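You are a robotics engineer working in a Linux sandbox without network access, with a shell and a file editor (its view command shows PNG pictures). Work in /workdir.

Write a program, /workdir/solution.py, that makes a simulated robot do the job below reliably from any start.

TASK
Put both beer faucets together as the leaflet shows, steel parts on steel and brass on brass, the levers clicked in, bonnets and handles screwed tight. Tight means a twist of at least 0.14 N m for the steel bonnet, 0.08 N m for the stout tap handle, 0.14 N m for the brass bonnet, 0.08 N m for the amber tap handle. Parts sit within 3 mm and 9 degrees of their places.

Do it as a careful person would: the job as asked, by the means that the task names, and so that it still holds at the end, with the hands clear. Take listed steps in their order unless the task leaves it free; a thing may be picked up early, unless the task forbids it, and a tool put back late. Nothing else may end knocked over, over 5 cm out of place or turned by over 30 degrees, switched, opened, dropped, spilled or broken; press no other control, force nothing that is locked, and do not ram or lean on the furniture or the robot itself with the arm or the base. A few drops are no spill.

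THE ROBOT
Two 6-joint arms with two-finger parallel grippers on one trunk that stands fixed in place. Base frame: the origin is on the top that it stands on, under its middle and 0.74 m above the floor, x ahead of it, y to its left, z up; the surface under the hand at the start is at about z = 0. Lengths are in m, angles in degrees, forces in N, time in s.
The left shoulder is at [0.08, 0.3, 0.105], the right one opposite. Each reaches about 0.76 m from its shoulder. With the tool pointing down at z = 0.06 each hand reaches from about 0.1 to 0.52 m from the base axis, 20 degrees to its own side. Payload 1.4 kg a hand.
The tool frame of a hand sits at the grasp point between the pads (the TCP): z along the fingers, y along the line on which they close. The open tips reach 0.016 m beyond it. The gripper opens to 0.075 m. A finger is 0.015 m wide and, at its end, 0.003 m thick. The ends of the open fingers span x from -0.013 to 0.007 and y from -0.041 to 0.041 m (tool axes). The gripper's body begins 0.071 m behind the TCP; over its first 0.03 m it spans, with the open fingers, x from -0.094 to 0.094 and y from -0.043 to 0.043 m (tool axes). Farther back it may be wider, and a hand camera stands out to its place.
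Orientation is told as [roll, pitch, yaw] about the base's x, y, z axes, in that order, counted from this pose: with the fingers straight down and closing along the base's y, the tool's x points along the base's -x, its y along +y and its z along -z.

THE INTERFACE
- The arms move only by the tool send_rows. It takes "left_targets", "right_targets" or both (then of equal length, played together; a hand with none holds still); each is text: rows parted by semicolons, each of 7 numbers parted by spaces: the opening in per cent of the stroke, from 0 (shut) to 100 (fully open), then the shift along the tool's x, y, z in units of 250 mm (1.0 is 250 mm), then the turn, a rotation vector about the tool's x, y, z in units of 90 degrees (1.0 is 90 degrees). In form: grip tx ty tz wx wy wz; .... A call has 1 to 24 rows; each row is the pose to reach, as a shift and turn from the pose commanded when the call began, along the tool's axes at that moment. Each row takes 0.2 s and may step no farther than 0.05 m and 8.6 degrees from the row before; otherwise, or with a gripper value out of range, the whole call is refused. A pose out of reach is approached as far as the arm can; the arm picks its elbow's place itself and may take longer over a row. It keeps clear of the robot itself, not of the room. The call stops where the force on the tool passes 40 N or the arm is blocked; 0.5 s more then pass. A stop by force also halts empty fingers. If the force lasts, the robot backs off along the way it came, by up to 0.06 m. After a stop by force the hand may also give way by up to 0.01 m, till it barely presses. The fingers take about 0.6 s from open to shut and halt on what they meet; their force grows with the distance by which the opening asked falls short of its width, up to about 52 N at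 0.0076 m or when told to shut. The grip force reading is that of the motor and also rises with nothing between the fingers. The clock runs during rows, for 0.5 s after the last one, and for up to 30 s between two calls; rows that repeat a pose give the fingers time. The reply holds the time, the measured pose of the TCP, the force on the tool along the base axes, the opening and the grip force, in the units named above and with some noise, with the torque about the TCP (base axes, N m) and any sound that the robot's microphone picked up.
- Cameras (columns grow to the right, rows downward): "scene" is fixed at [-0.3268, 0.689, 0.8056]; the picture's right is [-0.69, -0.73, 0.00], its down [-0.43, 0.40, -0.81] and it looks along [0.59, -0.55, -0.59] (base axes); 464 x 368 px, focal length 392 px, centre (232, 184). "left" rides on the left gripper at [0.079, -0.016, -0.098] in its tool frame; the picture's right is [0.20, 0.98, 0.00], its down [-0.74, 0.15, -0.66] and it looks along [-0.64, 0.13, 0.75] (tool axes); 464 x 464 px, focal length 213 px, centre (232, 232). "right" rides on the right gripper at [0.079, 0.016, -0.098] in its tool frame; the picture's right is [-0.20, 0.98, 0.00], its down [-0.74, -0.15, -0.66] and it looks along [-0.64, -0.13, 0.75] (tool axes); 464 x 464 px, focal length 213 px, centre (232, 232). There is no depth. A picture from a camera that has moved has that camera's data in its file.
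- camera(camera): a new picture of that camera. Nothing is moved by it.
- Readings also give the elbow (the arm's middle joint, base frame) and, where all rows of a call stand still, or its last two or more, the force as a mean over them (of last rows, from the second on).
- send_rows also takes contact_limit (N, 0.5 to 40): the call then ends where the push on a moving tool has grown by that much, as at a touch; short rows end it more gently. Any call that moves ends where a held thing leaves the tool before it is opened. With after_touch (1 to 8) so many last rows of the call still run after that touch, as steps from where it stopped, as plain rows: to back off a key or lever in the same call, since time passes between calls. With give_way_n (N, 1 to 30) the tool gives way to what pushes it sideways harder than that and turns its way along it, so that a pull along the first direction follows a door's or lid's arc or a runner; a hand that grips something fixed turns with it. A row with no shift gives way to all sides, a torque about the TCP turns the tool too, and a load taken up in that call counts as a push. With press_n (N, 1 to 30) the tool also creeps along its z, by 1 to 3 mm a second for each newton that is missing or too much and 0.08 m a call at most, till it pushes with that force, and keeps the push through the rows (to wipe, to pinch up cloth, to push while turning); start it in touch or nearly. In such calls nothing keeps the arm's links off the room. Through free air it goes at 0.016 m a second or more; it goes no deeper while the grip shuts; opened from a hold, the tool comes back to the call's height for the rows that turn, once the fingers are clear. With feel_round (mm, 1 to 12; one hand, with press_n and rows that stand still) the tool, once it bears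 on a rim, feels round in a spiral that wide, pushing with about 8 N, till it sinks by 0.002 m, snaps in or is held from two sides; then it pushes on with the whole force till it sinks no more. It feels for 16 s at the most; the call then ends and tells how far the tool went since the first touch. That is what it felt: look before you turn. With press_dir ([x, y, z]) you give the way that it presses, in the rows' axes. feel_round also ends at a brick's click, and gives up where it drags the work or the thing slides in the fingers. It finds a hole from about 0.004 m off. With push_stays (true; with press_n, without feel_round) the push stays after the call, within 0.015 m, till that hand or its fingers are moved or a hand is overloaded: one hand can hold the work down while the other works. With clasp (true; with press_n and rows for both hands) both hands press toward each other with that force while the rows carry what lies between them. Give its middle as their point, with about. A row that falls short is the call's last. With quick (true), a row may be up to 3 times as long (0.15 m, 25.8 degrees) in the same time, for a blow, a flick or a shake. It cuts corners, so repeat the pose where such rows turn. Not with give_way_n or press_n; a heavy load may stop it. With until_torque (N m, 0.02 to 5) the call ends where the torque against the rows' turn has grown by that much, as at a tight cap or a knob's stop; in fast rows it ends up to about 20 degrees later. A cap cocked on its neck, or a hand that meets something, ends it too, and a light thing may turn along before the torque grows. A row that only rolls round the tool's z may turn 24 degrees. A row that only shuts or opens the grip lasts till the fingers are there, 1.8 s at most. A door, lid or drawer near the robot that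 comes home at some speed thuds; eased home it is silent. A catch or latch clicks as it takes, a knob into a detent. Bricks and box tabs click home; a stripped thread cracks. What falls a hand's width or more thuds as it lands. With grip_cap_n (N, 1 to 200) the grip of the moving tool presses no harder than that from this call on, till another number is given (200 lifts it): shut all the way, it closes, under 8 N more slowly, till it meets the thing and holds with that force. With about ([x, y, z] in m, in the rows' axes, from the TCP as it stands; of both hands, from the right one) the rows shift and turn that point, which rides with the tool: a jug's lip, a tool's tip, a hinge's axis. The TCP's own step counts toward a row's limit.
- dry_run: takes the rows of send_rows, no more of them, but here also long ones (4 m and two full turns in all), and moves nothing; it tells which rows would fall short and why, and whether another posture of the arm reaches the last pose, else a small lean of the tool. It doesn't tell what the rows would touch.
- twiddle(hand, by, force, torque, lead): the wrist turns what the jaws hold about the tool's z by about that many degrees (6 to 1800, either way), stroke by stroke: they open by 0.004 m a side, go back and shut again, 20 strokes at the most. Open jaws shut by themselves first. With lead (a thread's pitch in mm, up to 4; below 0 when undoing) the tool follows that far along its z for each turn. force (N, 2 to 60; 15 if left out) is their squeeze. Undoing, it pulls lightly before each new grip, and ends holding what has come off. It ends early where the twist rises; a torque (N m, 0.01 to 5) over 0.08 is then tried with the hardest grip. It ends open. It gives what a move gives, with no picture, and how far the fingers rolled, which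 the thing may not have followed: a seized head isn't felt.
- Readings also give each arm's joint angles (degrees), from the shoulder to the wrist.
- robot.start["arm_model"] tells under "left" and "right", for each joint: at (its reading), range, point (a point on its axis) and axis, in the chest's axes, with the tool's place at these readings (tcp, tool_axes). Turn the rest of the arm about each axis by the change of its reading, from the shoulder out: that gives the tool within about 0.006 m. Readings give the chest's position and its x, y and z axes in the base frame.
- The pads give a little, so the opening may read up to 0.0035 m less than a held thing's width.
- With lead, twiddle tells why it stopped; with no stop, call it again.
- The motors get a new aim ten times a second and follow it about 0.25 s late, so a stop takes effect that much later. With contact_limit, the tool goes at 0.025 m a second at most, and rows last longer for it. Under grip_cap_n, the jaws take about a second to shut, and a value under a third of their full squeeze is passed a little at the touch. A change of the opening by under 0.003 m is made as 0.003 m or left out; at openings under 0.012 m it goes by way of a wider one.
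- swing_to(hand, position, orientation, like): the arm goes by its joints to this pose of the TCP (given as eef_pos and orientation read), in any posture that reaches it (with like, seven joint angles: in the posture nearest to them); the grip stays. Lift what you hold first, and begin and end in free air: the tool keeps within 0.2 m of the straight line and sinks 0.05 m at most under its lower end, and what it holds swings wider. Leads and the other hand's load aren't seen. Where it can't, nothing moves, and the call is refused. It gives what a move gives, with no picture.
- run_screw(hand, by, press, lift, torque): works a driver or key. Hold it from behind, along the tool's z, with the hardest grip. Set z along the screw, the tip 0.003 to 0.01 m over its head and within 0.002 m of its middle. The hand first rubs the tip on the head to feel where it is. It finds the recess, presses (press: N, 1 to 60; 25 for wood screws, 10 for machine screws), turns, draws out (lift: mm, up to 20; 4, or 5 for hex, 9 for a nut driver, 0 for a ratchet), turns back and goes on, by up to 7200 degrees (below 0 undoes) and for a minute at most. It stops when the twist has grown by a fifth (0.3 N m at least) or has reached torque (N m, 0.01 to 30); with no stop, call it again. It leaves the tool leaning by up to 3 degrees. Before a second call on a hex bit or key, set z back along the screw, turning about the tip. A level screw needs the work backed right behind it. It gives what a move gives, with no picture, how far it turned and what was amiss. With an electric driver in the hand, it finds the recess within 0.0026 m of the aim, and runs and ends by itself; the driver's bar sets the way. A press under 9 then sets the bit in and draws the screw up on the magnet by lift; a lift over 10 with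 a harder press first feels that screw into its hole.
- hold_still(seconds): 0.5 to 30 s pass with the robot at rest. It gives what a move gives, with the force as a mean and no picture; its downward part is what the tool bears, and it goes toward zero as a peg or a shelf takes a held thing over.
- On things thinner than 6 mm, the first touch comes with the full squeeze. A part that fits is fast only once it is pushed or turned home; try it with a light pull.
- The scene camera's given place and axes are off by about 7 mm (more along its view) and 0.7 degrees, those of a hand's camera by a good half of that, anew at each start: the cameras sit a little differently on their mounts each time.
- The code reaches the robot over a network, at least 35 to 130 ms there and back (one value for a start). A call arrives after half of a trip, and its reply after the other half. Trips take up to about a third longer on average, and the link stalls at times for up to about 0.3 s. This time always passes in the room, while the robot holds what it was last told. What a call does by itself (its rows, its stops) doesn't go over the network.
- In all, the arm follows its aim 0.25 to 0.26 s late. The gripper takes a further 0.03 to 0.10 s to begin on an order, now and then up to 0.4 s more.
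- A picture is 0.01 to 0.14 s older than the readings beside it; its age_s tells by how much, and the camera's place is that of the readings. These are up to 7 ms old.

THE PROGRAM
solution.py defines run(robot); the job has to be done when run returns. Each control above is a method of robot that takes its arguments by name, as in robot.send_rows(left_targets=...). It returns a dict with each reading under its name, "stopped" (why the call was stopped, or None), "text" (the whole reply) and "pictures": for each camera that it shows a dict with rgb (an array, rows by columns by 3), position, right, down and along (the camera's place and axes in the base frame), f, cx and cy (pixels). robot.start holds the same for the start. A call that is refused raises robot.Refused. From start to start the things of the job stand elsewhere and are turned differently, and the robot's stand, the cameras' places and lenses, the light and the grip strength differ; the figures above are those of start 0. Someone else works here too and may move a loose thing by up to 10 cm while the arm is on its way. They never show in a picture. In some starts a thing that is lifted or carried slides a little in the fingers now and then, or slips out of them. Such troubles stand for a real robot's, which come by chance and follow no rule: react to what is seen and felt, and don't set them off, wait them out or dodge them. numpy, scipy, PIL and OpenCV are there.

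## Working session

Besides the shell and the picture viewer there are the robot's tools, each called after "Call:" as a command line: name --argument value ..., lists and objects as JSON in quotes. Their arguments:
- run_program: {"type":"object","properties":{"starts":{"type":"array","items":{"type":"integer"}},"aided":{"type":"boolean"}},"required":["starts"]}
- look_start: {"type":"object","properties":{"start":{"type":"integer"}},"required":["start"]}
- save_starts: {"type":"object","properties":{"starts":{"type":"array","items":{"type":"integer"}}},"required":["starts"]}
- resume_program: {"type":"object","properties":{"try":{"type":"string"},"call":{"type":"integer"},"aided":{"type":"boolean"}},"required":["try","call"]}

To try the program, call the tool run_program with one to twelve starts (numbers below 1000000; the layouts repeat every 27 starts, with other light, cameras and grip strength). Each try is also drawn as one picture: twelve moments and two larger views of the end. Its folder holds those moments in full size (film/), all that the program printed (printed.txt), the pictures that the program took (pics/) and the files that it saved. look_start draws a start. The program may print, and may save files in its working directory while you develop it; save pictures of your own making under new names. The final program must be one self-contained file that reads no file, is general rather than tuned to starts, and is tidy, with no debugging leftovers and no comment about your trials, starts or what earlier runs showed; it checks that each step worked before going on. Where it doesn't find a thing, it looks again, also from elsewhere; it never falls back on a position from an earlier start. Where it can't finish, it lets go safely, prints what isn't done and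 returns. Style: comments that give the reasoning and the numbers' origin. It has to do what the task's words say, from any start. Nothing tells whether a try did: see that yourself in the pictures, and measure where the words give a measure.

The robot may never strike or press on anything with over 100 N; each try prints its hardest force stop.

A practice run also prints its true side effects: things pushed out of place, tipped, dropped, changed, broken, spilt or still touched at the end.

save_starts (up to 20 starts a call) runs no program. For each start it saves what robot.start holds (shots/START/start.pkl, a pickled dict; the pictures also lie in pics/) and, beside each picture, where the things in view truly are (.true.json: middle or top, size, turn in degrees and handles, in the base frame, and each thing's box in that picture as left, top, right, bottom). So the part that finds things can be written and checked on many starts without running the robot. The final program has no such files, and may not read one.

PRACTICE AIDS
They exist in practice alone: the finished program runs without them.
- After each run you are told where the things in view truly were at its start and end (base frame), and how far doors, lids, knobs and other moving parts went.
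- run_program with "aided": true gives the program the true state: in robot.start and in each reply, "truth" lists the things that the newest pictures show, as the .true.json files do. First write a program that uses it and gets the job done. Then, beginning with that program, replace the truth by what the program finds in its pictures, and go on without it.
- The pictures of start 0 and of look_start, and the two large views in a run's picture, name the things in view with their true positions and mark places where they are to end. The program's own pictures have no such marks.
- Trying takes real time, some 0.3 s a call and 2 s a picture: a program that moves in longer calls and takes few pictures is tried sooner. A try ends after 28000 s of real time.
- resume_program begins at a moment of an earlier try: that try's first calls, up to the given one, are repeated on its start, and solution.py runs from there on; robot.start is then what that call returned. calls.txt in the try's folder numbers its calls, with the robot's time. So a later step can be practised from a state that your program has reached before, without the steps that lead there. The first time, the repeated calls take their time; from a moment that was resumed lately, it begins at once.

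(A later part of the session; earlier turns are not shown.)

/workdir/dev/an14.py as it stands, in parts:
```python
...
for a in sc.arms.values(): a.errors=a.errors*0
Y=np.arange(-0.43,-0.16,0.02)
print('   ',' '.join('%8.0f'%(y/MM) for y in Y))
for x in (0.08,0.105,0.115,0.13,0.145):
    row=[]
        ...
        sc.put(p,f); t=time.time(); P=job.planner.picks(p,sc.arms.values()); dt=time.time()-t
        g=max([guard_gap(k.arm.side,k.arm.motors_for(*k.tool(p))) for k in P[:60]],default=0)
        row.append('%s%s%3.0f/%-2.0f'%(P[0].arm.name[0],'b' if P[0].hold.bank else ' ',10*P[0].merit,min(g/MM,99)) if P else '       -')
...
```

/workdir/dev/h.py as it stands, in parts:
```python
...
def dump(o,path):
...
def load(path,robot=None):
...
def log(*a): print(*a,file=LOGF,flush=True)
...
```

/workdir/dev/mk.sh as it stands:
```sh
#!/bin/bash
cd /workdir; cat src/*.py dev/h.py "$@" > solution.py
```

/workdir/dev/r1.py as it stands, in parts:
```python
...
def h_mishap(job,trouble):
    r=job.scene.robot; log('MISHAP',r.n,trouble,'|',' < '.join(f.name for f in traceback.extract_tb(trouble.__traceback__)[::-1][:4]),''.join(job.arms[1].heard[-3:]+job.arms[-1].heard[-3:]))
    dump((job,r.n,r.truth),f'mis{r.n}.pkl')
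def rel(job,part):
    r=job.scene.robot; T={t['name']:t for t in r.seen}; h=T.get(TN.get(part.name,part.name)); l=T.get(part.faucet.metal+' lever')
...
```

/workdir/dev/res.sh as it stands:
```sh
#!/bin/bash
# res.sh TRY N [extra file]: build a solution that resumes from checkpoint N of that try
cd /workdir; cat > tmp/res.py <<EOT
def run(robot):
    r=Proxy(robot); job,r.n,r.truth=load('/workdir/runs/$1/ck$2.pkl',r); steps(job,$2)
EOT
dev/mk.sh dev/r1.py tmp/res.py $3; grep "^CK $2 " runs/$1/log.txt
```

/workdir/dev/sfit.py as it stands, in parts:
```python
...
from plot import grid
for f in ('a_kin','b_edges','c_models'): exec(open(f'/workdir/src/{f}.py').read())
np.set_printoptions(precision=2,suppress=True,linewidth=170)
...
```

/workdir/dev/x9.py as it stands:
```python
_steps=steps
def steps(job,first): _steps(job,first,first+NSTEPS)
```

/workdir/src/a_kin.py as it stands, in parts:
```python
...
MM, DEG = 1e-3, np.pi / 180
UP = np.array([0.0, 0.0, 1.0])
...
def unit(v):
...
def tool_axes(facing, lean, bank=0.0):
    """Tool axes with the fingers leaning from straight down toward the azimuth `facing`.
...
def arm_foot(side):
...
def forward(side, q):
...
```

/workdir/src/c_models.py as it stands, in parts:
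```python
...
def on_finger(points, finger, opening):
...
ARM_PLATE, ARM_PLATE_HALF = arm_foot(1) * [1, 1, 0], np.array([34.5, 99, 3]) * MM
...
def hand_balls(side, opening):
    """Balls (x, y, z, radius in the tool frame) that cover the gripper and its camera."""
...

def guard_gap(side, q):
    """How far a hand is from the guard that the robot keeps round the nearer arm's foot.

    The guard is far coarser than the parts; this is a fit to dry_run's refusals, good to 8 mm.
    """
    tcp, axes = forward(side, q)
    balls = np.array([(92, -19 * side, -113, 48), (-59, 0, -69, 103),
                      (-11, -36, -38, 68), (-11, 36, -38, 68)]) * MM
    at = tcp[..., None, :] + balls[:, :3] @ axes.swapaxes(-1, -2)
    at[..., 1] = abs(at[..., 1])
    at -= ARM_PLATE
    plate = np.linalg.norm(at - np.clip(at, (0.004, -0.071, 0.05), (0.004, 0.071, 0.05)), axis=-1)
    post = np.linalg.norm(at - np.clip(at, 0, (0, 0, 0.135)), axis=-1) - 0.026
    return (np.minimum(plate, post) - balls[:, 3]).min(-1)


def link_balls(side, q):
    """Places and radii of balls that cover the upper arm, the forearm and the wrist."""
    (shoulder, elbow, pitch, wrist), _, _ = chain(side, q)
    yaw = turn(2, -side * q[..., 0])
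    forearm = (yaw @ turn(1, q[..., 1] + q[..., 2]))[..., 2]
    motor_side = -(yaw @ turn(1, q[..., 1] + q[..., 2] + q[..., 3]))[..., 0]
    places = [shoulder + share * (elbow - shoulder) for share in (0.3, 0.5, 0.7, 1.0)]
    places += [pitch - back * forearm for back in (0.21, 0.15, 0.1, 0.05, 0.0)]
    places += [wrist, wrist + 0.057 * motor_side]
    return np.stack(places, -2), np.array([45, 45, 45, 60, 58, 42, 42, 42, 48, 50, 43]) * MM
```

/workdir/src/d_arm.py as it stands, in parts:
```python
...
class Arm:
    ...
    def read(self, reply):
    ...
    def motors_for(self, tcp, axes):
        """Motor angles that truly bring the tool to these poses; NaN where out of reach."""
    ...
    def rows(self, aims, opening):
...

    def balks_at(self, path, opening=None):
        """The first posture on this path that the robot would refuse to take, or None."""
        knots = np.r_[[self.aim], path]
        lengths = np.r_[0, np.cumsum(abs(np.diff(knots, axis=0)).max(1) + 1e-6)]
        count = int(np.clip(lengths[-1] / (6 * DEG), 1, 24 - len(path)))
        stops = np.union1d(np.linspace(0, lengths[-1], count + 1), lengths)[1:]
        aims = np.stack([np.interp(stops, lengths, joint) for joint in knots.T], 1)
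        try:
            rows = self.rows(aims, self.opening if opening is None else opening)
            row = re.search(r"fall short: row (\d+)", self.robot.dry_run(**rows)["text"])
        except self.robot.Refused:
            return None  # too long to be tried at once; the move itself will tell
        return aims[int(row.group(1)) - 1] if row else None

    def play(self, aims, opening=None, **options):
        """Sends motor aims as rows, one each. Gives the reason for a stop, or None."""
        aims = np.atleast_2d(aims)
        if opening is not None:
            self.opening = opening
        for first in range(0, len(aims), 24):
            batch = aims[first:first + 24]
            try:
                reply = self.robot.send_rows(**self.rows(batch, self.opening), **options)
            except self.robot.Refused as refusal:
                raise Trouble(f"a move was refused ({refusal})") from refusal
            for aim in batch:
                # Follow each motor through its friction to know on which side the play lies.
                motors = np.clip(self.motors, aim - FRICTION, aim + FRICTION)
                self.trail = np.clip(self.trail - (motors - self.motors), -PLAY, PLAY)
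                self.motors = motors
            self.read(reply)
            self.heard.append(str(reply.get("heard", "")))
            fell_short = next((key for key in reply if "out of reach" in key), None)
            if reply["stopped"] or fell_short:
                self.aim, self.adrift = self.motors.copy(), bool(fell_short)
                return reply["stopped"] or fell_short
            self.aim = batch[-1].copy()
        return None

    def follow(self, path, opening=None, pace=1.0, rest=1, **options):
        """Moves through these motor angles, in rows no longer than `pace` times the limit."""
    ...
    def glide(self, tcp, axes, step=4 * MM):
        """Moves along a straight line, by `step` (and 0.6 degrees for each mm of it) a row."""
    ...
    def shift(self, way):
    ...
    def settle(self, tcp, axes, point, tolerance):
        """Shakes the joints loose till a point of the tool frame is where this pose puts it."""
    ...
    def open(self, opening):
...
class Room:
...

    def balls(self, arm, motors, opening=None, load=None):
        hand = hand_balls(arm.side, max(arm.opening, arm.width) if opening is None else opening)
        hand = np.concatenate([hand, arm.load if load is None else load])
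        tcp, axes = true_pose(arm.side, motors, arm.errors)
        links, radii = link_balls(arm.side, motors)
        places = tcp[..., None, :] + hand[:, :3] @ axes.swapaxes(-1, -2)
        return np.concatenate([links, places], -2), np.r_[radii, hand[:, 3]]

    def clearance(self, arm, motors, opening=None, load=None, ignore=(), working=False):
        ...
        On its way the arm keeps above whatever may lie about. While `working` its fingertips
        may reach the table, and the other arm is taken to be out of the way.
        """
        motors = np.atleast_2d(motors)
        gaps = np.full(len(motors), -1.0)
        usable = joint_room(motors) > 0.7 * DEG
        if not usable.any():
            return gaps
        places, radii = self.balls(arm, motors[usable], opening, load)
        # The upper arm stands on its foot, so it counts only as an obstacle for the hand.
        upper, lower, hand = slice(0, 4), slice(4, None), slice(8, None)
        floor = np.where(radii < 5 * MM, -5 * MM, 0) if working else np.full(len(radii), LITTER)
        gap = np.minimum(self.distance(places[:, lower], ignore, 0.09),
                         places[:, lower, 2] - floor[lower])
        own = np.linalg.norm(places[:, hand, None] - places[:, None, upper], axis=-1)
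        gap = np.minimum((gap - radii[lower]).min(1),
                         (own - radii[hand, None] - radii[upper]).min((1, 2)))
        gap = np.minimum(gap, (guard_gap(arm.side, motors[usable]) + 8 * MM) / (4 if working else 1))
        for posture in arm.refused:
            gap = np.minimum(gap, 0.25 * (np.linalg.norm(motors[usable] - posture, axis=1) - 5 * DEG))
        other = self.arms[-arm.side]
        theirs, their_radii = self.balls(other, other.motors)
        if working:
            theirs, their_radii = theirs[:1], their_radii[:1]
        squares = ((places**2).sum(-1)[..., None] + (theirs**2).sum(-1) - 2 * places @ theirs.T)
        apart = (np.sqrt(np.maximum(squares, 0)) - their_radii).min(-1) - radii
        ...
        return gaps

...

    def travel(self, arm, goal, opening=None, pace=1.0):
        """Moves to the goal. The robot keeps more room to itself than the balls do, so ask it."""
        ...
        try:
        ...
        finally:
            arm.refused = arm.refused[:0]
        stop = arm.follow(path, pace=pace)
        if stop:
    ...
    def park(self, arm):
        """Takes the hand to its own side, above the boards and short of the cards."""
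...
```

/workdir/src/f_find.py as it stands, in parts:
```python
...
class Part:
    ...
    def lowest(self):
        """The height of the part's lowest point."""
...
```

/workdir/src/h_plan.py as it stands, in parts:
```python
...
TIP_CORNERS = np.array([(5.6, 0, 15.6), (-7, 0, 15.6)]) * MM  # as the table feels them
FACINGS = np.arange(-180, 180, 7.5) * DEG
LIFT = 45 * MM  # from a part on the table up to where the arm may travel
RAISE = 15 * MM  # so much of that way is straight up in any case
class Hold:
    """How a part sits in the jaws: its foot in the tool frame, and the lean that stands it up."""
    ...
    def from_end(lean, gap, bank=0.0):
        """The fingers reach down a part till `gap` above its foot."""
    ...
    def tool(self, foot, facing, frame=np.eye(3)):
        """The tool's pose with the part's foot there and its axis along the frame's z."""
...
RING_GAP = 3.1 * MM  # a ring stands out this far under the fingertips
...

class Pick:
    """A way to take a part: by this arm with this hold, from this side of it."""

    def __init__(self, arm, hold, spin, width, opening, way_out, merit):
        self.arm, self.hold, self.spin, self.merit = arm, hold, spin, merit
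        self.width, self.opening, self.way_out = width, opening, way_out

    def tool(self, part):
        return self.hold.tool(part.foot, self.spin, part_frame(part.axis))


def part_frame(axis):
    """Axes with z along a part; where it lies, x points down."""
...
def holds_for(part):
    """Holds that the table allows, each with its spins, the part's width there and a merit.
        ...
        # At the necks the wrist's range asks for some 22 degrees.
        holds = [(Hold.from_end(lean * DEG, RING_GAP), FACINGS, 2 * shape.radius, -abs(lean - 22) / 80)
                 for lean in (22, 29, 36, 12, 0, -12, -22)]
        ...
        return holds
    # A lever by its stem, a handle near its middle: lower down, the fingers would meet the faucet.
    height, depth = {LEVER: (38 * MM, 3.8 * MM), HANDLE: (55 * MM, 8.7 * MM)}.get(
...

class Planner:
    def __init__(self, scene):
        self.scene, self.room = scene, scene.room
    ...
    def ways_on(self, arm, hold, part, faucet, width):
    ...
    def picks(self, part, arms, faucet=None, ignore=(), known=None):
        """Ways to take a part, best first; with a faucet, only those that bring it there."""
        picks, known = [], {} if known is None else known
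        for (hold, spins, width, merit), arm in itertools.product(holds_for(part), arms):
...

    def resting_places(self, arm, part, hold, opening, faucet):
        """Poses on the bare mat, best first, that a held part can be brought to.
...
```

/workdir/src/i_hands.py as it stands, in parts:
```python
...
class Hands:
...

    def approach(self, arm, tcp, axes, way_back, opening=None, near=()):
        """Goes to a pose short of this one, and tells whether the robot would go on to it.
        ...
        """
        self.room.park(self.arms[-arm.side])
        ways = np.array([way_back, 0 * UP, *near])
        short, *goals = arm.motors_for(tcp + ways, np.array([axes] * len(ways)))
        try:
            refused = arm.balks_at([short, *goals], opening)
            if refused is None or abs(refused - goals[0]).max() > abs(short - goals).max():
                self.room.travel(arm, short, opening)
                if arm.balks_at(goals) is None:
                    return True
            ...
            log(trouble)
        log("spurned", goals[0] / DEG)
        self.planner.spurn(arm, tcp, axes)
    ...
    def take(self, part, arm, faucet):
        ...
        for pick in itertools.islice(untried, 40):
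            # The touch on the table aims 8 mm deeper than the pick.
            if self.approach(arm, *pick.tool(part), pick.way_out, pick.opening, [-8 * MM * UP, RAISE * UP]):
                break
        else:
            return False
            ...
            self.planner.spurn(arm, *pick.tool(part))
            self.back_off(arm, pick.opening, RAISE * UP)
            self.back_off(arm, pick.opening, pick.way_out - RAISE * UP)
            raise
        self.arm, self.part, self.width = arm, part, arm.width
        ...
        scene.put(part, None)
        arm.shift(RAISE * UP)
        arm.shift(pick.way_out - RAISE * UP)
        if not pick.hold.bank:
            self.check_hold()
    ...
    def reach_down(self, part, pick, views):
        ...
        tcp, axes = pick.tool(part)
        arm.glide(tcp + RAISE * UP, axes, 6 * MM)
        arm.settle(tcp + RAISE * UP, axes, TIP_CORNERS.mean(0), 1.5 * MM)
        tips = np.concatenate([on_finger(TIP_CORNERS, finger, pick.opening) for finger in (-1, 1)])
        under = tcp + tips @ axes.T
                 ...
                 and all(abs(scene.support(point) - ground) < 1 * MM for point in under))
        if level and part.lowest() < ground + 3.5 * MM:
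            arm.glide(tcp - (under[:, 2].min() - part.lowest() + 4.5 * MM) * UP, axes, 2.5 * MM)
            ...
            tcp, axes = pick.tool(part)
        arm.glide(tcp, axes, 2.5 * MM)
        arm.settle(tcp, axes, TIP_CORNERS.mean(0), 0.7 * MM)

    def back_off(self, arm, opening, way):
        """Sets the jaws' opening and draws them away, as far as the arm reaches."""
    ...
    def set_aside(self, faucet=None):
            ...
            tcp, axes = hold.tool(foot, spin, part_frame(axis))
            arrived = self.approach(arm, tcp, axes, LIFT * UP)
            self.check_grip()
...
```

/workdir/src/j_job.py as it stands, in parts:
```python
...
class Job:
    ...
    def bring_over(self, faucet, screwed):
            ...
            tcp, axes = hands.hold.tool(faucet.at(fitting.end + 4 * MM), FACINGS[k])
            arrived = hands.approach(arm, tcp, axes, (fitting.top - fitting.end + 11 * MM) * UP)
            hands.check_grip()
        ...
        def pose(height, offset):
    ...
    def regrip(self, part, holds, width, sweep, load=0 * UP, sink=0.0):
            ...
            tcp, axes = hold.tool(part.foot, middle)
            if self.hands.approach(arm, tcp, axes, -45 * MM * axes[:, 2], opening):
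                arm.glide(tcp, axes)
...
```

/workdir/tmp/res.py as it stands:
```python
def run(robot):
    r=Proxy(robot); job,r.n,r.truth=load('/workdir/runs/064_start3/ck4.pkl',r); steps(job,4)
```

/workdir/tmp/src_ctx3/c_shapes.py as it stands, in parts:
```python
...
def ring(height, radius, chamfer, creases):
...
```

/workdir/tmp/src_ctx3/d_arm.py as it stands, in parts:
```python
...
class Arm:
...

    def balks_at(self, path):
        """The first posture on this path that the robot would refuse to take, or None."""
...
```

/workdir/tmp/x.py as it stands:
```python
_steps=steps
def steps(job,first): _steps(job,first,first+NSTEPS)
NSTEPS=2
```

```bash
cd /workdir; cat > tmp/e.py <<'EOF'
import sys; sys.path.insert(0,'dev'); from sub import *
cut('c_models','def guard_gap','def link_balls','''def from_guard(points):
    """The way to each point from the level bar that the robot guards over the nearer arm's plate."""
    middle = (ARM_PLATE + [0.002, 0, 0.038]) * np.where(points[..., 1:2] > 0, 1, [1, -1, 1])
    return points - np.clip(points, middle - [0, 0.071, 0], middle + [0, 0.071, 0])


def guard_gap(side, q, opening):
    """How far a hand is from the guard that the robot keeps round the nearer arm's foot.

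    The guard is far coarser than the parts; this is a fit to dry_run's refusals, good to 5 mm.
    """
    tcp, axes = forward(side, q)
    finger = np.array([(2, 19, -50), (-2, -3, 9)]) * MM
    balls = np.r_[np.array([(93, -20 * side, -111), (-53, 0, -68)]) * MM,
                  on_finger(finger, -1, opening), on_finger(finger, 1, opening)]
    at = tcp[..., None, :] + balls @ axes.swapaxes(-1, -2)
    bar = np.linalg.norm(from_guard(at), axis=-1)
    at[..., 1] = abs(at[..., 1])
    post = np.linalg.norm(at - np.clip(at, ARM_PLATE, ARM_PLATE + 0.135 * UP), axis=-1) - 0.019
    return (np.minimum(bar, post) - np.array([55, 109, 52, 53, 52, 53]) * MM).min(-1)


''')
sub('d_arm','''    def balls(self, arm, motors, opening=None, load=None):
        hand = hand_balls(arm.side, max(arm.opening, arm.width) if opening is None else opening)
        hand = np.concatenate([hand, arm.load if load is None else load])
''','''    def balls(self, arm, motors, opening, load):
        hand = np.concatenate([hand_balls(arm.side, opening), load])
''')
sub('d_arm','''        places, radii = self.balls(arm, motors[usable], opening, load)
''','''        opening = max(arm.opening, arm.width) if opening is None else opening
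        places, radii = self.balls(arm, motors[usable], opening, arm.load if load is None else load)
''')
sub('d_arm','''        gap = np.minimum(gap, (guard_gap(arm.side, motors[usable]) + 8 * MM) / (4 if working else 1))
''','''        guard = guard_gap(arm.side, motors[usable], opening)
        gap = np.minimum(gap, (guard + 4 * MM) / 3 if working else guard + 8 * MM)
''')
sub('d_arm','self.balls(other, other.motors)','self.balls(other, other.motors, max(other.opening, other.width), other.load)')
cut('h_plan','        holds = [(Hold.from_end(lean * DEG, RING_GAP)','    # A lever by its stem','''        return [(Hold.from_end(lean * DEG, RING_GAP), FACINGS, 2 * shape.radius, -abs(lean - 22) / 80)
                for lean in (22, 29, 36, 12, 0, -12, -22)]
''')
sub('h_plan','''class Planner:
''','''def awkward_holds(shape):
    """Holds for a ring close to an arm's foot; they only serve to move it away.

    The hand may slant sideways too, and may take the ring with the edges of its pads.
    """
    holds = []
    for lean, bank, short in itertools.product((-27, -17, -6, 17, 33), (0, 14, -14, 24, -24),
                                               (0, 4.5, -4.5)):
        # The lower finger just clears the mat, and the upper one has to reach the ring.
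        slant = abs(np.sin(bank * DEG))
        gap = 0.7 * MM + (shape.radius + 4.5 * MM) * slant
        if gap + shape.radius * slant < shape.length - 2.5 * MM:
            hold = Hold.from_end(lean * DEG, gap, bank * DEG)
            hold.foot += short * MM * tool_axes(0, hold.lean, hold.bank)[0]
            holds.append((hold, FACINGS, 2 * shape.radius + 5 * MM * slant,
                          -0.25 - slant - abs(short) / 50))
    return holds


class Planner:
''')
cut('h_plan','class Pick:','    def tool(self, part)','''class Pick:
    """A way to take a part: by this arm with this hold, from this side of it.

    The hand leaves by the shift `rise`, which clears the part's place, and on to `way_out`.
    """

    def __init__(self, arm, hold, spin, width, opening, rise, way_out, merit):
        self.arm, self.hold, self.spin, self.merit = arm, hold, spin, merit
        self.width, self.opening, self.rise, self.way_out = width, opening, rise, way_out
        self.slants = rise[:2].any()

''')
cut('h_plan','        picks, known = [], {}','    def resting_places','''        picks, known, holds = [], {} if known is None else known, holds_for(part)
        from_foot = from_guard(part.middle()) * [1, 1, 0]
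        cramped = not faucet and np.linalg.norm(from_foot) < 0.08 + part.is_rod * 0.03
        if cramped and part.axis[2] > 0.7:
            holds += awkward_holds(part.shape)
        for (hold, spins, width, merit), arm in itertools.product(holds, arms):
            key = arm.side, hold.lean, *hold.foot
            if faucet and key not in known:
                known[key] = hold.lean > 0 and self.ways_on(arm, hold, part, faucet, width).max()
            onward = known[key] if faucet else 1
            if onward <= 0:
                continue
            outward = (part.middle() - arm_foot(arm.side)) * [1, 1, 0]
            # Close to its own foot the hand has no room straight up; far out it sees poorly.
            way_out = LIFT * (UP + unit(outward) * (np.linalg.norm(outward) < 0.15))
            merit -= max(np.linalg.norm(outward) - 0.35, 0) * 2
            tcps, axes = hold.tool(part.foot, spins[:, None], part_frame(part.axis))
            ways = [(13 * MM, RAISE * UP, way_out, 0), (7 * MM, RAISE * UP, way_out, 0.25),
                    (10 * MM, RAISE * UP, 1.5 * RAISE * UP, 0.35)]
            if cramped:
                # The guard overhangs the mat, so the jaws come in low, between its edge and the mat.
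                slide = unit(np.cross(axes[..., 1], UP))
                slide *= np.sign(slide @ from_foot)[..., None]
                ways[2] = 9 * MM, 12 * MM * UP + 20 * MM * slide, LIFT * (UP + slide), 0.2
            for slack, rise, way, cost in ways:
                shifts = np.concatenate([0 * tcps, 0 * tcps + rise, 0 * tcps + way], 1)
                comfort = self.comfort(arm, tcps + shifts, np.broadcast_to(axes, shifts.shape + (3,)),
                                       width + slack, [part.name, *ignore])
                worth = (np.sqrt(np.maximum(comfort, 0) * onward) + merit - cost
                         - (part.axis[2] < 0.7) * abs(np.sin(spins)))
                picks += [Pick(arm, hold, spins[k], width, width + slack, *shifts[k, 1:], worth[k])
                          for k in np.flatnonzero(comfort > 0)]
        return sorted(picks, key=lambda pick: -pick.merit)

''')
sub('i_hands','''        ways = np.array([way_back, 0 * UP, *near])
''','''        if opening is not None and abs(arm.opening - opening) > 3 * MM:
            arm.open(opening)  # the robot judges a move by the jaws as they stand
        ways = np.array([way_back, *via, 0 * UP, *beyond])
''')
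cut('i_hands','    def approach','        self.room.park(self.arms[-arm.side])','''    def approach(self, arm, tcp, axes, shifts, opening=None):
        """Goes to the first of these shifts of a pose; tells whether the robot would go on to the rest."""
''')
cut('i_hands','        ways = np.array([way_back, *via','        try:\n            refused','''        short, *goals = arm.motors_for(tcp + np.array(shifts), np.array([axes] * len(shifts)))
''')
sub('i_hands','''            refused = arm.balks_at([short, *goals], opening)
            if refused is None or abs(refused - goals[0]).max() > abs(short - goals).max():
                self.room.travel(arm, short, opening)
''','''            refused = arm.balks_at([short, *goals])
            if refused is None or abs(refused - goals[-1]).max() > abs(short - goals).max():
                self.room.travel(arm, short)
''')
sub('i_hands','log("spurned", goals[0] / DEG)','log("spurned", goals[-1] / DEG)')
sub('i_hands','''            # The touch on the table aims 8 mm deeper than the pick.
            if self.approach(arm, *pick.tool(part), pick.way_out, pick.opening, [-8 * MM * UP, RAISE * UP]):
''','''            # The touch on the table aims 8 mm deeper than the pick.
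            shifts = pick.way_out, pick.rise, 0 * UP, -8 * MM * UP * (not pick.slants)
            if self.approach(arm, *pick.tool(part), shifts, pick.opening):
''')
sub('i_hands','''            self.back_off(arm, pick.opening, RAISE * UP)
            self.back_off(arm, pick.opening, pick.way_out - RAISE * UP)
''','''            self.back_off(arm, pick.opening, pick.rise)
            self.back_off(arm, pick.opening, pick.way_out - pick.rise)
''')
sub('i_hands','''        arm.shift(RAISE * UP)
        arm.shift(pick.way_out - RAISE * UP)
''','''        for way in (pick.rise, pick.way_out - pick.rise):
            with contextlib.suppress(OutOfReach):
                arm.shift(way)
''')
sub('i_hands','''        arm.glide(tcp + RAISE * UP, axes, 6 * MM)
        arm.settle(tcp + RAISE * UP, axes, TIP_CORNERS.mean(0), 1.5 * MM)
''','''        arm.glide(tcp + pick.rise, axes, 6 * MM)
        arm.settle(tcp + pick.rise, axes, TIP_CORNERS.mean(0), 1.5 * MM)
''')
sub('i_hands','if level and part.lowest()','if level and not pick.slants and part.lowest()')
sub('i_hands','''        arm.glide(tcp, axes, 2.5 * MM)
        arm.settle(tcp, axes, TIP_CORNERS.mean(0), 0.7 * MM)
''','''        with contextlib.suppress(OutOfReach):  # falling just short will do; the grip tells
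            arm.glide(tcp, axes, 2.5 * MM)
        arm.settle(tcp, axes, TIP_CORNERS.mean(0), (2 if pick.slants else 0.7) * MM)
        log("reached", (arm.pose()[0] - tcp) / MM, arm.adrift, pick.slants)
''')
sub('i_hands','self.approach(arm, tcp, axes, LIFT * UP)','self.approach(arm, tcp, axes, (LIFT * UP, 0 * UP))')
sub('j_job','hands.approach(arm, tcp, axes, (fitting.top - fitting.end + 11 * MM) * UP)','hands.approach(arm, tcp, axes, ((fitting.top - fitting.end + 11 * MM) * UP, 0 * UP))')
sub('j_job','self.hands.approach(arm, tcp, axes, -45 * MM * axes[:, 2], opening)','self.hands.approach(arm, tcp, axes, (-45 * MM * axes[:, 2], 0 * UP), opening)')
sub('d_arm','def balks_at(self, path, opening=None):','def balks_at(self, path):')
sub('d_arm','''            rows = self.rows(aims, self.opening if opening is None else opening)
''','''            rows = self.rows(aims, self.opening)
''')
sub('d_arm','''    def travel(self, arm, goal, opening=None, pace=1.0):''','''    def travel(self, arm, goal):''')
sub('d_arm','''        if opening is not None:
            arm.opening = opening
        arm.refused = arm.refused[:0]
''','')
sub('d_arm','stop = arm.follow(path, pace=pace)','stop = arm.follow(path)')
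sub('dev/r1.py','''    dump((job,r.n,r.truth),f'mis{r.n}.pkl')
''','''    dump((job,r.n,r.truth),f'mis{r.n}.pkl'); MIS.append(r.n)
    if len(MIS)>=6 and r.n-MIS[-4]<900: raise Halt
MIS=[]
''')
EOF
python3 tmp/e.py; grep -n "travel(\|\.balls(\|guard_gap\|pace" src/*.py; sed -n '/def approach/,/def inspect/p' src/i_hands.py
cat > tmp/a.py <<'EOF'
import sys,time; exec(open('/workdir/dev/lib.py').read())
for f,name in (('runs/064_start3/ck4.pkl','first cup'),('runs/064_start11/mis826.pkl','brass collar'),('runs/064_start11/mis826.pkl','steel collar')):
    job,n,truth=load(f); part=next(p for p in job.scene.parts if p.name==name); job.planner.spurned={s:np.zeros((0,6)) for s in(1,-1)}
    if part.foot is None: continue
    t=time.time(); P=job.planner.picks(part,job.arms.values()); print(name,part.foot/MM,len(P),time.time()-t)
    for p in P[:8]:
        q=p.arm.motors_for(*p.tool(part)); print(' ',p.arm.name,'lean %.0f bank %.0f f %.0f op %.0f merit %.2f guard %.0f'%(p.hold.lean/DEG,p.hold.bank/DEG,p.spin/DEG,p.opening/MM,p.merit,guard_gap(p.arm.side,q,p.opening)/MM),p.hold.foot/MM,p.rise/MM)
EOF
python3 tmp/a.py
```

```text
src/b_edges.py:184:        for scale in np.geomspace(reach, max(0.7, reach / 5), 5):
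src/c_models.py:213:def guard_gap(side, q, opening):
src/c_shapes.py:57:            out = heading(np.linspace(0, 2 * np.pi, round(2 * np.pi * self.radius / spacing))[1:])
src/c_shapes.py:60:        heights = np.linspace(0, self.length, round(self.length / spacing) + 2)
src/c_shapes.py:62:        around = heading(azimuth(up) + np.linspace(-np.pi, np.pi, 49))
src/c_shapes.py:87:            for angle in np.linspace(first, last, 8) * DEG]
src/d_arm.py:106:        stops = np.union1d(np.linspace(0, lengths[-1], count + 1), lengths)[1:]
src/d_arm.py:140:    def follow(self, path, opening=None, pace=1.0, rest=1, **options):
src/d_arm.py:141:        """Moves through these motor angles, in rows no longer than `pace` times the limit."""
src/d_arm.py:144:            tcps, axes = forward(self.side, np.linspace(last, goal, 21))
src/d_arm.py:147:            count = int(np.ceil(20 * max(shifts.max() / ROW_SHIFT, turns.max() / ROW_TURN) / pace))
src/d_arm.py:148:            aims += list(np.linspace(last, goal, max(count, 1) + 1)[1:])
src/d_arm.py:217:        self.play(np.linspace(self.aim, self.pushing(self.motors, force), 7)[1:])
src/d_arm.py:221:        self.follow([self.motors], pace=0.5)
src/d_arm.py:289:        places, radii = self.balls(arm, motors[usable], opening, arm.load if load is None else load)
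src/d_arm.py:298:        guard = guard_gap(arm.side, motors[usable], opening)
src/d_arm.py:303:        theirs, their_radii = self.balls(other, other.motors, max(other.opening, other.width), other.load)
src/d_arm.py:319:            steps = np.linspace(a, b, int(abs(b - a).max() / (1.5 * DEG)) + 2)
src/d_arm.py:363:    def travel(self, arm, goal):
src/d_arm.py:405:        rays = eyes[:, None] + np.linspace(0.1, 0.93, 16)[:, None] * (target - eyes)[:, None]
src/d_arm.py:414:                self.travel(arm, postures[k])
src/d_arm.py:425:            self.travel(arm, goal)
src/f_find.py:94:                          self.shape.radius_at(np.linspace(low, high, 9)).max())
src/f_find.py:369:            spine = foot + np.linspace(0, shape.length, 9)[:, None] * axis
src/g_scene.py:49:            places, radii = self.room.balls(self.arms[side], motors, width, NO_LOAD)
src/h_plan.py:61:        heights = np.linspace(3 * MM, shape.length - 4 * MM, 9)
src/i_hands.py:35:                self.room.travel(arm, short)
src/i_hands.py:121:        ends = tcp + np.linspace(1, 0.1, 10)[:, None] * way
src/i_hands.py:128:        self.hold, self.arm.load = hold, hold.balls(self.part.shape)
src/j_job.py:209:            arm.play([arm.pushing(start, -force * UP) for force in np.linspace(pushes[-1], push, 4)])
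src/j_job.py:224:        facings = np.linspace(first, last, int(abs(last - first) / (5.5 * DEG)) + 2)[1:]
src/j_job.py:257:        opening, stops, twists = arm.opening, np.linspace(facings[0], facings[-1], 7), []
    def approach(self, arm, tcp, axes, shifts, opening=None):
        """Goes to the first of these shifts of a pose; tells whether the robot would go on to the rest."""
        self.room.park(self.arms[-arm.side])
        if opening is not None and abs(arm.opening - opening) > 3 * MM:
            arm.open(opening)  # the robot judges a move by the jaws as they stand
        short, *goals = arm.motors_for(tcp + np.array(shifts), np.array([axes] * len(shifts)))
        try:
            refused = arm.balks_at([short, *goals])
            if refused is None or abs(refused - goals[-1]).max() > abs(short - goals).max():
                self.room.travel(arm, short)
                if arm.balks_at(goals) is None:
                    return True
        except Trouble as trouble:
            log(trouble)
        log("spurned", goals[-1] / DEG)
        self.planner.spurn(arm, tcp, axes)
        return False

    def inspect(self, arm, part):
first cup [ 103.61 -219.7     2.01] 67 2.816051959991455
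  right lean -6 bank 0 f 7 op 26 merit 0.11 guard 4 [ 3.22  0.   17.38] [19.83  2.61 12.  ]
  right lean -17 bank 0 f 7 op 26 merit 0.10 guard 4 [ 1.79  0.   19.02] [19.83  2.61 12.  ]
  right lean -17 bank 0 f 0 op 26 merit 0.06 guard 2 [ 1.79  0.   19.02] [20. -0. 12.]
  right lean -6 bank 0 f 0 op 26 merit 0.06 guard 2 [ 3.22  0.   17.38] [20. -0. 12.]
  right lean -6 bank 0 f 7 op 30 merit 0.02 guard 4 [ 3.22  0.   17.38] [ 0.  0. 15.]
  right lean -17 bank 0 f -7 op 26 merit 0.00 guard 1 [ 1.79  0.   19.02] [19.83 -2.61 12.  ]
  right lean -6 bank 0 f 7 op 26 merit 0.00 guard -0 [-1.26  0.   16.91] [19.83  2.61 12.  ]
  right lean -27 bank 0 f -7 op 26 merit -0.00 guard 1 [ 0.25  0.   20.08] [19.83 -2.61 12.  ]
brass collar [ 106.38 -367.46    1.51] 696 2.763864278793335
  right lean -17 bank 14 f 7 op 31 merit 0.28 guard 12 [ 0.93 -1.28 21.83] [ 0.  0. 15.]
  right lean -27 bank 14 f 0 op 31 merit 0.25 guard 9 [-5.08 -1.41 20.63] [ 0.  0. 15.]
  right lean -17 bank 14 f 15 op 31 merit 0.23 guard 10 [ 0.93 -1.28 21.83] [ 0.  0. 15.]
  right lean -17 bank 14 f 7 op 31 merit 0.21 guard 9 [-3.37 -1.28 20.52] [ 0.  0. 15.]
  right lean -6 bank 14 f 7 op 31 merit 0.21 guard 6 [-1.57 -1.07 19.89] [ 0.  0. 15.]
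  right lean -27 bank 14 f 7 op 31 merit 0.20 guard 10 [-1.07 -1.41 22.67] [ 0.  0. 15.]
  right lean -27 bank 14 f 15 op 31 merit 0.20 guard 8 [-1.07 -1.41 22.67] [ 0.  0. 15.]
  right lean -27 bank 14 f 7 op 31 merit 0.19 guard 8 [-5.08 -1.41 20.63] [ 0.  0. 15.]
steel collar [229.56   2.09 140.2 ] 410 0.23172378540039062
  right lean 22 bank 0 f 52 op 30 merit 0.87 guard 176 [ 2.63  0.   20.14] [ 0.  0. 15.]
  right lean 22 bank 0 f 60 op 30 merit 0.87 guard 170 [ 2.63  0.   20.14] [ 0.  0. 15.]
  left lean 22 bank 0 f -68 op 30 merit 0.87 guard 155 [ 2.63  0.   20.14] [ 0.  0. 15.]
  left lean 22 bank 0 f -60 op 30 merit 0.87 guard 155 [ 2.63  0.   20.14] [ 0.  0. 15.]
  right lean 22 bank 0 f 45 op 30 merit 0.87 guard 185 [ 2.63  0.   20.14] [ 0.  0. 15.]
  left lean 22 bank 0 f -75 op 30 merit 0.87 guard 157 [ 2.63  0.   20.14] [ 0.  0. 15.]
  left lean 22 bank 0 f -52 op 30 merit 0.87 guard 159 [ 2.63  0.   20.14] [ 0.  0. 15.]
  right lean 22 bank 0 f 68 op 30 merit 0.87 guard 167 [ 2.63  0.   20.14] [ 0.  0. 15.]
```

```bash
cd /workdir; (cat dev/x9.py; echo NSTEPS=2) > tmp/x.py; dev/res.sh 064_start3 4 tmp/x.py
```

```text
CK 4 423
```

Call:
resume_program --try "064_start3" --call 423 --aided true

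```text
start 3: the program ran to its end; ended at 1001 s after 264 calls; force stops 0; side effects: none; picture: runs/068_start3/film.png
truly, at the start (base frame, m): steel collar middle [0.288, 0.227, 0.007], turned 121.0 degrees; lever seat middle [0.409, -0.131, 0.005], turned -28.0 degrees; steel bonnet middle [0.487, -0.116, 0.009], turned 22.0 degrees; stout tap handle middle [0.333, 0.133, 0.012], turned -100.0 degrees; brass lever middle [0.189, 0.128, 0.007], turned 130.0 degrees; brass bonnet middle [0.243, 0.307, 0.009], turned -167.0 degrees; amber tap handle middle [0.243, -0.387, 0.011], turned 114.0 degrees; drying board middle [0.329, -0.348, 0.014], turned -87.0 degrees; drying board middle [0.36, 0.205, 0.014], turned -90.0 degrees; faucet parts card middle [0.573, -0.321, 0.142], turned -110.0 degrees; leaflet middle [0.575, 0.303, 0.133], turned -85.0 degrees
truly, at the end (base frame, m): bearing cup middle [0.235, -0.11, 0.129], turned -51.0 degrees; steel collar middle [0.288, 0.227, 0.007], turned 121.0 degrees; bearing cup middle [0.235, 0.01, 0.129], turned -97.0 degrees; steel lever middle [0.235, 0.01, 0.136], turned -149.0 degrees; steel bonnet middle [0.487, -0.116, 0.009], turned 22.0 degrees; stout tap handle middle [0.333, 0.133, 0.012], turned -100.0 degrees; brass lever middle [0.235, -0.11, 0.136], turned 178.0 degrees; brass bonnet middle [0.243, 0.307, 0.009], turned -167.0 degrees; amber tap handle middle [0.243, -0.387, 0.011], turned 114.0 degrees; drying board middle [0.36, 0.205, 0.014], turned -90.0 degrees; drying board middle [0.329, -0.348, 0.014], turned -87.0 degrees; leaflet middle [0.575, 0.303, 0.133], turned -85.0 degrees; faucet parts card middle [0.573, -0.321, 0.142], turned -110.0 degrees
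```

```bash
cd /workdir; cut -c1-170 runs/068_start3/log.txt | head -70; cat runs/068_start3/printed.txt
```

```text
===== 4 cup steel call 423 t 652.5
first cup right lean -6 merit 0.11 aside
refit first cup [ 0.84  0.87 -1.44] [0.64 0.53]
refit first cup [-0.42 -0.34  0.81] [0.64 0.48 0.63]
reached [ 0.26 -0.46  0.64] False True
hold [ 0.39  0.   -0.04] [0.55]
  true hold [-3.89 -0.87  1.15] tilt 0/0
first cup right lean 22 merit 0.94 
refit first cup [-1.37 -0.71 -0.03] [0.65 0.59]
refit first cup [ 0.17 -0.13  1.71] [0.64 0.57 0.65]
felt 1.1 seen 1.7
refit first cup [0.23 0.3  0.02] [0.65 0.56 0.65]
reached [0.12 0.39 0.97] False False
hold [-1.19 -0.    0.13] [0.59]
  true hold [-2.27 -0.68  0.83] tilt 0/1
  true over [-3.07 -0.64  1.01] tilt 0/0
sink [0. 0.] [-0.35  0.05 24.58]
sink [0. 0.] [-0.32 -0.14 -3.01]
  done [0.235, 0.01, 0.129] 2 [-2.45 -0.97 -0.1 ]
CK 5 485
===== 5 cup brass call 485 t 740.0
robot [-2.6  -0.24  0.  ] -0.24803212815649597
find amber handle 0.65 [ 285.46 -367.     12.31] [-0.91 -0.42 -0.01]
find stout handle 0.44 [278.74 143.42   7.03] [ 0.97 -0.23  0.08]
find brass bonnet 0.64 [242.   306.34   0.75] [-0. -0.  1.]
find brass collar 0.61 [ 181.65 -218.55    1.38] [0. 0. 1.]
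find second cup 0.67 [441.06 -11.2    0.19] [0. 0. 1.]
find steel bonnet 0.90 [ 484.66 -118.35   -1.02] [0. 0. 1.]
find steel collar 0.84 [286.71 226.15  -0.28] [-0.  0.  1.]
second cup right lean 22 merit 0.67 
refit second cup [0.04 0.64 0.11] [0.64 0.62]
refit second cup [ 0.97 -0.52 -1.22] [0.65 0.63 0.65]
felt 0.1 seen -0.9
refit second cup [-0.26 -0.46 -0.03] [0.64 0.63 0.64]
reached [-0.95  0.54 -0.93] False False
hold [-1.03  0.    0.35] [0.59]
  true hold [-2.83 -0.63  1.12] tilt 1/1
  true over [-3.46  0.15  0.41] tilt 1/1
sink [0. 0.] [-0.13 -0.08 25.79]
sink [0. 0.] [-0.29 -0.25 -0.9 ]
shake [-0.84 -0.15 -1.17]
  done [0.235, -0.11, 0.129] 2 [-2.97 -0.97 -0.1 ]
CK 6 687
```

```bash
cd /workdir; sed -i 's/guard_gap(k.arm.side,k.arm.motors_for(\*k.tool(p)))/guard_gap(k.arm.side,k.arm.motors_for(*k.tool(p)),k.opening)/; s/Y=np.arange(-0.43,-0.16,0.02)/Y=np.arange(-0.40,-0.19,0.02)/; s/for x in (0.08,0.105,0.115,0.13,0.145)/for x in (0.105,0.115,0.125,0.135,0.145)/' dev/an14.py; (python3 dev/an14.py "first cup" > tmp/o1.txt &  python3 dev/an14.py "steel bonnet" > tmp/o2.txt; wait); cat tmp/o1.txt tmp/o2.txt
```

```text
        -400     -380     -360     -340     -320     -300     -280     -260     -240     -220     -200
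105 r   3/12 rb -1/6  rb -2/3         -        -        #        -        - r   1/2  r   2/7  r   3/9  2.6
115 r   6/18 rb  3/14 rb  1/10 rb -2/2         -        -        - rb -3/-1 r   4/9  r   5/15 r   6/18 2.7
125 r   7/22 r   5/21 rb  4/14 rb  2/11 rb -0/3  rb -3/-2 rb -0/2  r   2/8  r   6/17 r   7/22 r   7/23 2.7
135 r   8/30 r   7/25 r   5/19 r   5/17 r   3/13 rb  2/9  r   3/12 r   6/15 r   7/23 r   7/28 r   7/29 2.6
145 r  10/35 r   7/24 r   4/19 r   4/16 r   3/12 r   2/10 r   3/13 r   4/19 r   7/29 r   9/33 r   7/36 0.4
        -400     -380     -360     -340     -320     -300     -280     -260     -240     -220     -200Traceback (most recent call last):
  File "/workdir/dev/an14.py", line 17, in <module>
    print('%3.0f'%(x/MM),' '.join(row),'%.1f'%dt,flush=True)
                                              ^^
NameError: name 'dt' is not defined
```

```bash
cd /workdir; for d in runs/05[6-9]* runs/06[0-5]*; do [ -f $d/log.txt ] && grep -H "^MISHAP" $d/log.txt | cut -c6-150 | head -4; done; ls runs | grep -c .; ls runs/061_start9 | grep -v "pkl\|png"
```

```text
056_start2/log.txt:MISHAP 269 the second seat wasn't in the jaws (0.0 mm) | take < fetch < place < fit 
056_start2/log.txt:MISHAP 337 no hand can get at the steel lever | fetch < place < fit < insist 
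056_start2/log.txt:MISHAP 337 no hand can get at the steel lever | fetch < place < fit < insist 
056_start2/log.txt:MISHAP 337 no hand can get at the steel lever | fetch < place < fit < insist 
056_start3/log.txt:MISHAP 243 the first seat isn't where it lay | take < fetch < place < fit 
056_start3/log.txt:MISHAP 445 no hand can get at the first cup | fetch < place < fit < insist 
056_start3/log.txt:MISHAP 445 no hand can get at the first cup | fetch < place < fit < insist 
056_start3/log.txt:MISHAP 445 no hand can get at the first cup | fetch < place < fit < insist 
056_start4/log.txt:MISHAP 306 the steel lever has left its faucet | take_hold < click < fit < insist 
056_start4/log.txt:MISHAP 328 no hand can get at the steel lever | fetch < place < fit < insist 
056_start4/log.txt:MISHAP 328 no hand can get at the steel lever | fetch < place < fit < insist 
056_start4/log.txt:MISHAP 328 no hand can get at the steel lever | fetch < place < fit < insist 
058_start2/log.txt:MISHAP 242 the second seat isn't where it was seen | inspect < take < fetch < place 
058_start3/log.txt:MISHAP 447 the right hand was stopped: right hand out of reach, approached as far as the arm can | trace < glide < reach_down 
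058_start3/log.txt:MISHAP 468 the right hand was stopped: right hand out of reach, approached as far as the arm can | trace < glide < shift < tak
058_start3/log.txt:MISHAP 846 the second cup wasn't in the jaws (10.8 mm) | take < fetch < place < fit 
058_start3/log.txt:MISHAP 901 the second cup wasn't in the jaws (10.8 mm) | take < fetch < place < fit 
058_start4/log.txt:MISHAP 211 the second seat isn't where it was seen | inspect < take < fetch < place 
058_start4/log.txt:MISHAP 279 the second seat isn't where it was seen | inspect < take < fetch < place 
058_start4/log.txt:MISHAP 483 the left hand was stopped: stopped in row 4 (left hand): the held thing left the tool; the commanded pose is now th
058_start4/log.txt:MISHAP 830 the brass lever has something in the way beside it | reach_down < take < fetch < place 
058_start5/log.txt:MISHAP 269 the right hand was stopped: right hand out of reach, approached as far as the arm can | trace < glide < reach_down 
058_start5/log.txt:MISHAP 287 the right hand was stopped: right hand out of reach, approached as far as the arm can | trace < glide < reach_down 
058_start5/log.txt:MISHAP 307 the right hand was stopped: right hand out of reach, approached as far as the arm can | trace < glide < reach_down 
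058_start5/log.txt:MISHAP 540 the right hand was stopped: right hand out of reach, approached as far as the arm can | trace < glide < reach_down 
058_start6/log.txt:MISHAP 358 the second seat won't go on | lower < place < fit < insist 
058_start8/log.txt:MISHAP 486 the left hand was stopped: left hand out of reach, approached as far as the arm can | trace < glide < reach_down < 
061_start11/log.txt:MISHAP 337 the steel lever has left its faucet | take_hold < click < fit < insist 
061_start11/log.txt:MISHAP 365 the steel lever isn't where it was seen | inspect < take < fetch < place 
061_start11/log.txt:MISHAP 400 the steel lever isn't where it was seen | inspect < take < fetch < place 
061_start11/log.txt:MISHAP 470 the steel lever isn't where it was seen | inspect < make_room < fetch < place 
061_start13/log.txt:MISHAP 678 the brass bonnet was moved | take < fetch < place < fit 
061_start3/log.txt:MISHAP 344 the steel lever has left its faucet | take_hold < click < fit < insist 
061_start3/log.txt:MISHAP 368 the steel lever isn't where it was seen | inspect < make_room < fetch < place 
061_start3/log.txt:MISHAP 405 the steel lever isn't where it was seen | inspect < take < fetch < place 
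061_start3/log.txt:MISHAP 444 the steel lever isn't where it was seen | inspect < make_room < fetch < place 
064_start11/log.txt:MISHAP 826 the brass collar is where no hand can get at it | make_room < fetch < place < fit 
064_start11/log.txt:MISHAP 861 the brass collar is where no hand can get at it | make_room < fetch < place < fit 
064_start11/log.txt:MISHAP 1184 the brass collar can't be found | search < fit < insist 
064_start11/log.txt:MISHAP 1444 the brass collar can't be found | search < fit < insist 
064_start3/log.txt:MISHAP 459 the first cup is where no hand can get at it | make_room < fetch < place < fit 
064_start3/log.txt:MISHAP 535 the second cup can't be taken in a way that suits its faucet | fetch < place < fit < insist 
064_start3/log.txt:MISHAP 550 the second cup is where no hand can get at it | make_room < fetch < place < fit 
064_start3/log.txt:MISHAP 779 the second cup is where no hand can get at it | make_room < fetch < place < fit 
064_start5/log.txt:MISHAP 198 the second seat isn't where it was seen | inspect < take < fetch < place 
064_start5/log.txt:MISHAP 1113 the amber handle slipped out | check_grip < bring_over < place < fit 
104
calls.txt
film
log.txt
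pics
printed.txt
solution.py
```

```bash
cd /workdir; sed -n 40,100p src/f_find.py; cat src/e_calib.py | sed -n 1,20p
```

```text
    view.paints = np.dstack([255 * paints[name] for name in PAINTS]).astype(np.uint8)
    return mat


def repaint(view, bright, dark, marks):
    """Tells grey parts from the colourless fixtures that they lie on, given as solids.

    On a dark one a part is what isn't black. On a bright one it is what has fine shading,
    away from the fixture's own edges and marks.
    """
    def covered(solids, margin):
        return view.silhouette([solid.hull(margin) for solid in solids])

    grey, black = (view.paints[..., PAINTS.index(name)] for name in ("grey", "black"))
    light = np.log(view.rgb.mean(-1) + 25)
    shading = ramp(blurred(abs(blurred(light, 0.6) - blurred(light, 1.8)), 1), 0.018, 0.07)
    tops = [Solid(slab.middle + slab.half * UP, slab.half * [1, 1, 0], slab.axes) for slab in bright]
    plain = cv2.erode(covered(tops, 0), disc(4)) > cv2.dilate(covered(dark + marks, 0.5 * MM), disc(4))
    on_bright = cv2.dilate(covered(bright, 0.5 * MM), disc(1)) > 0
    on_dark = np.where(on_bright, cv2.erode(covered(dark, 0), disc(2)), covered(dark, 5 * MM)) > 0
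    grey[:] = np.where(on_dark, grey - np.minimum(2.0 * black, grey),
                       np.where(on_bright, grey * cv2.erode(shading, disc(1)) * plain, grey))


class Part:
    """A thing to be fitted. `foot` and `axis` tell where it lies, as far as that is known."""

    def __init__(self, name, shape, paints, mirrors=False):
        self.name, self.shape, self.mirrors = name, shape, mirrors
        self.paints = [PAINTS.index(name) for name in paints]
        self.is_rod = shape.length > 0.03
        self.foot = self.axis = None
        self.faucet = None  # once it is on one
        self.doubts = []  # places where a close look didn't bear it out

    def lying(self, foot, axis):
        """A copy of the part in another pose."""
        ghost = copy.copy(self)
        ghost.foot, ghost.axis = foot, axis
        return ghost

    def lowest(self):
        """The height of the part's lowest point."""
        heights, radii = self.shape.profile.T
        slant = np.hypot(*self.axis[:2])
        return (self.foot[2] + heights * self.axis[2] - radii * slant).min()

    def middle(self):
        return self.foot + self.shape.length / 2 * self.axis

    def solids(self):
        ends = {LEVER: (0, 6.5, 21, 60.8), HANDLE: (0, 15, 45, 75, 104)}.get(self.shape)
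        ends = np.array(ends) * MM if ends else (0, self.shape.length)
        return [Solid.rod(self.foot + low * self.axis, self.foot + high * self.axis,
                          self.shape.radius_at(np.linspace(low, high, 9)).max())
                for low, high in zip(ends, ends[1:])]

    def share(self, paints):
        return np.minimum(paints[..., self.paints].sum(-1, dtype=np.float32) / 255, 1)

    def outline(self, view, foot, axes):


# ======================================================================================
# Self-calibration. The readings are off by degrees, the fits allow half a millimetre. So
# each hand camera measures its own mount on the fingers, and its arm's errors on the stand.
# ======================================================================================

STAND_GUESS = np.array([0.27, 0.0, 0.0])  # x, y, yaw: midway between the arms
STAND_SPREAD = np.array([0.1, 0.1, 20 * DEG])


def stand_frame(stand):
    return np.array([stand[0], stand[1], 0.0]), turn(2, stand[2])


def nudged(pose, twist, pivot):
    """A pose turned about the pivot by twist[3:] and shifted by twist[:3]."""
    turned = from_rotvec(twist[3:])
    return pivot + turned @ (pose[0] - pivot) + twist[:3], turned @ pose[1]
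```

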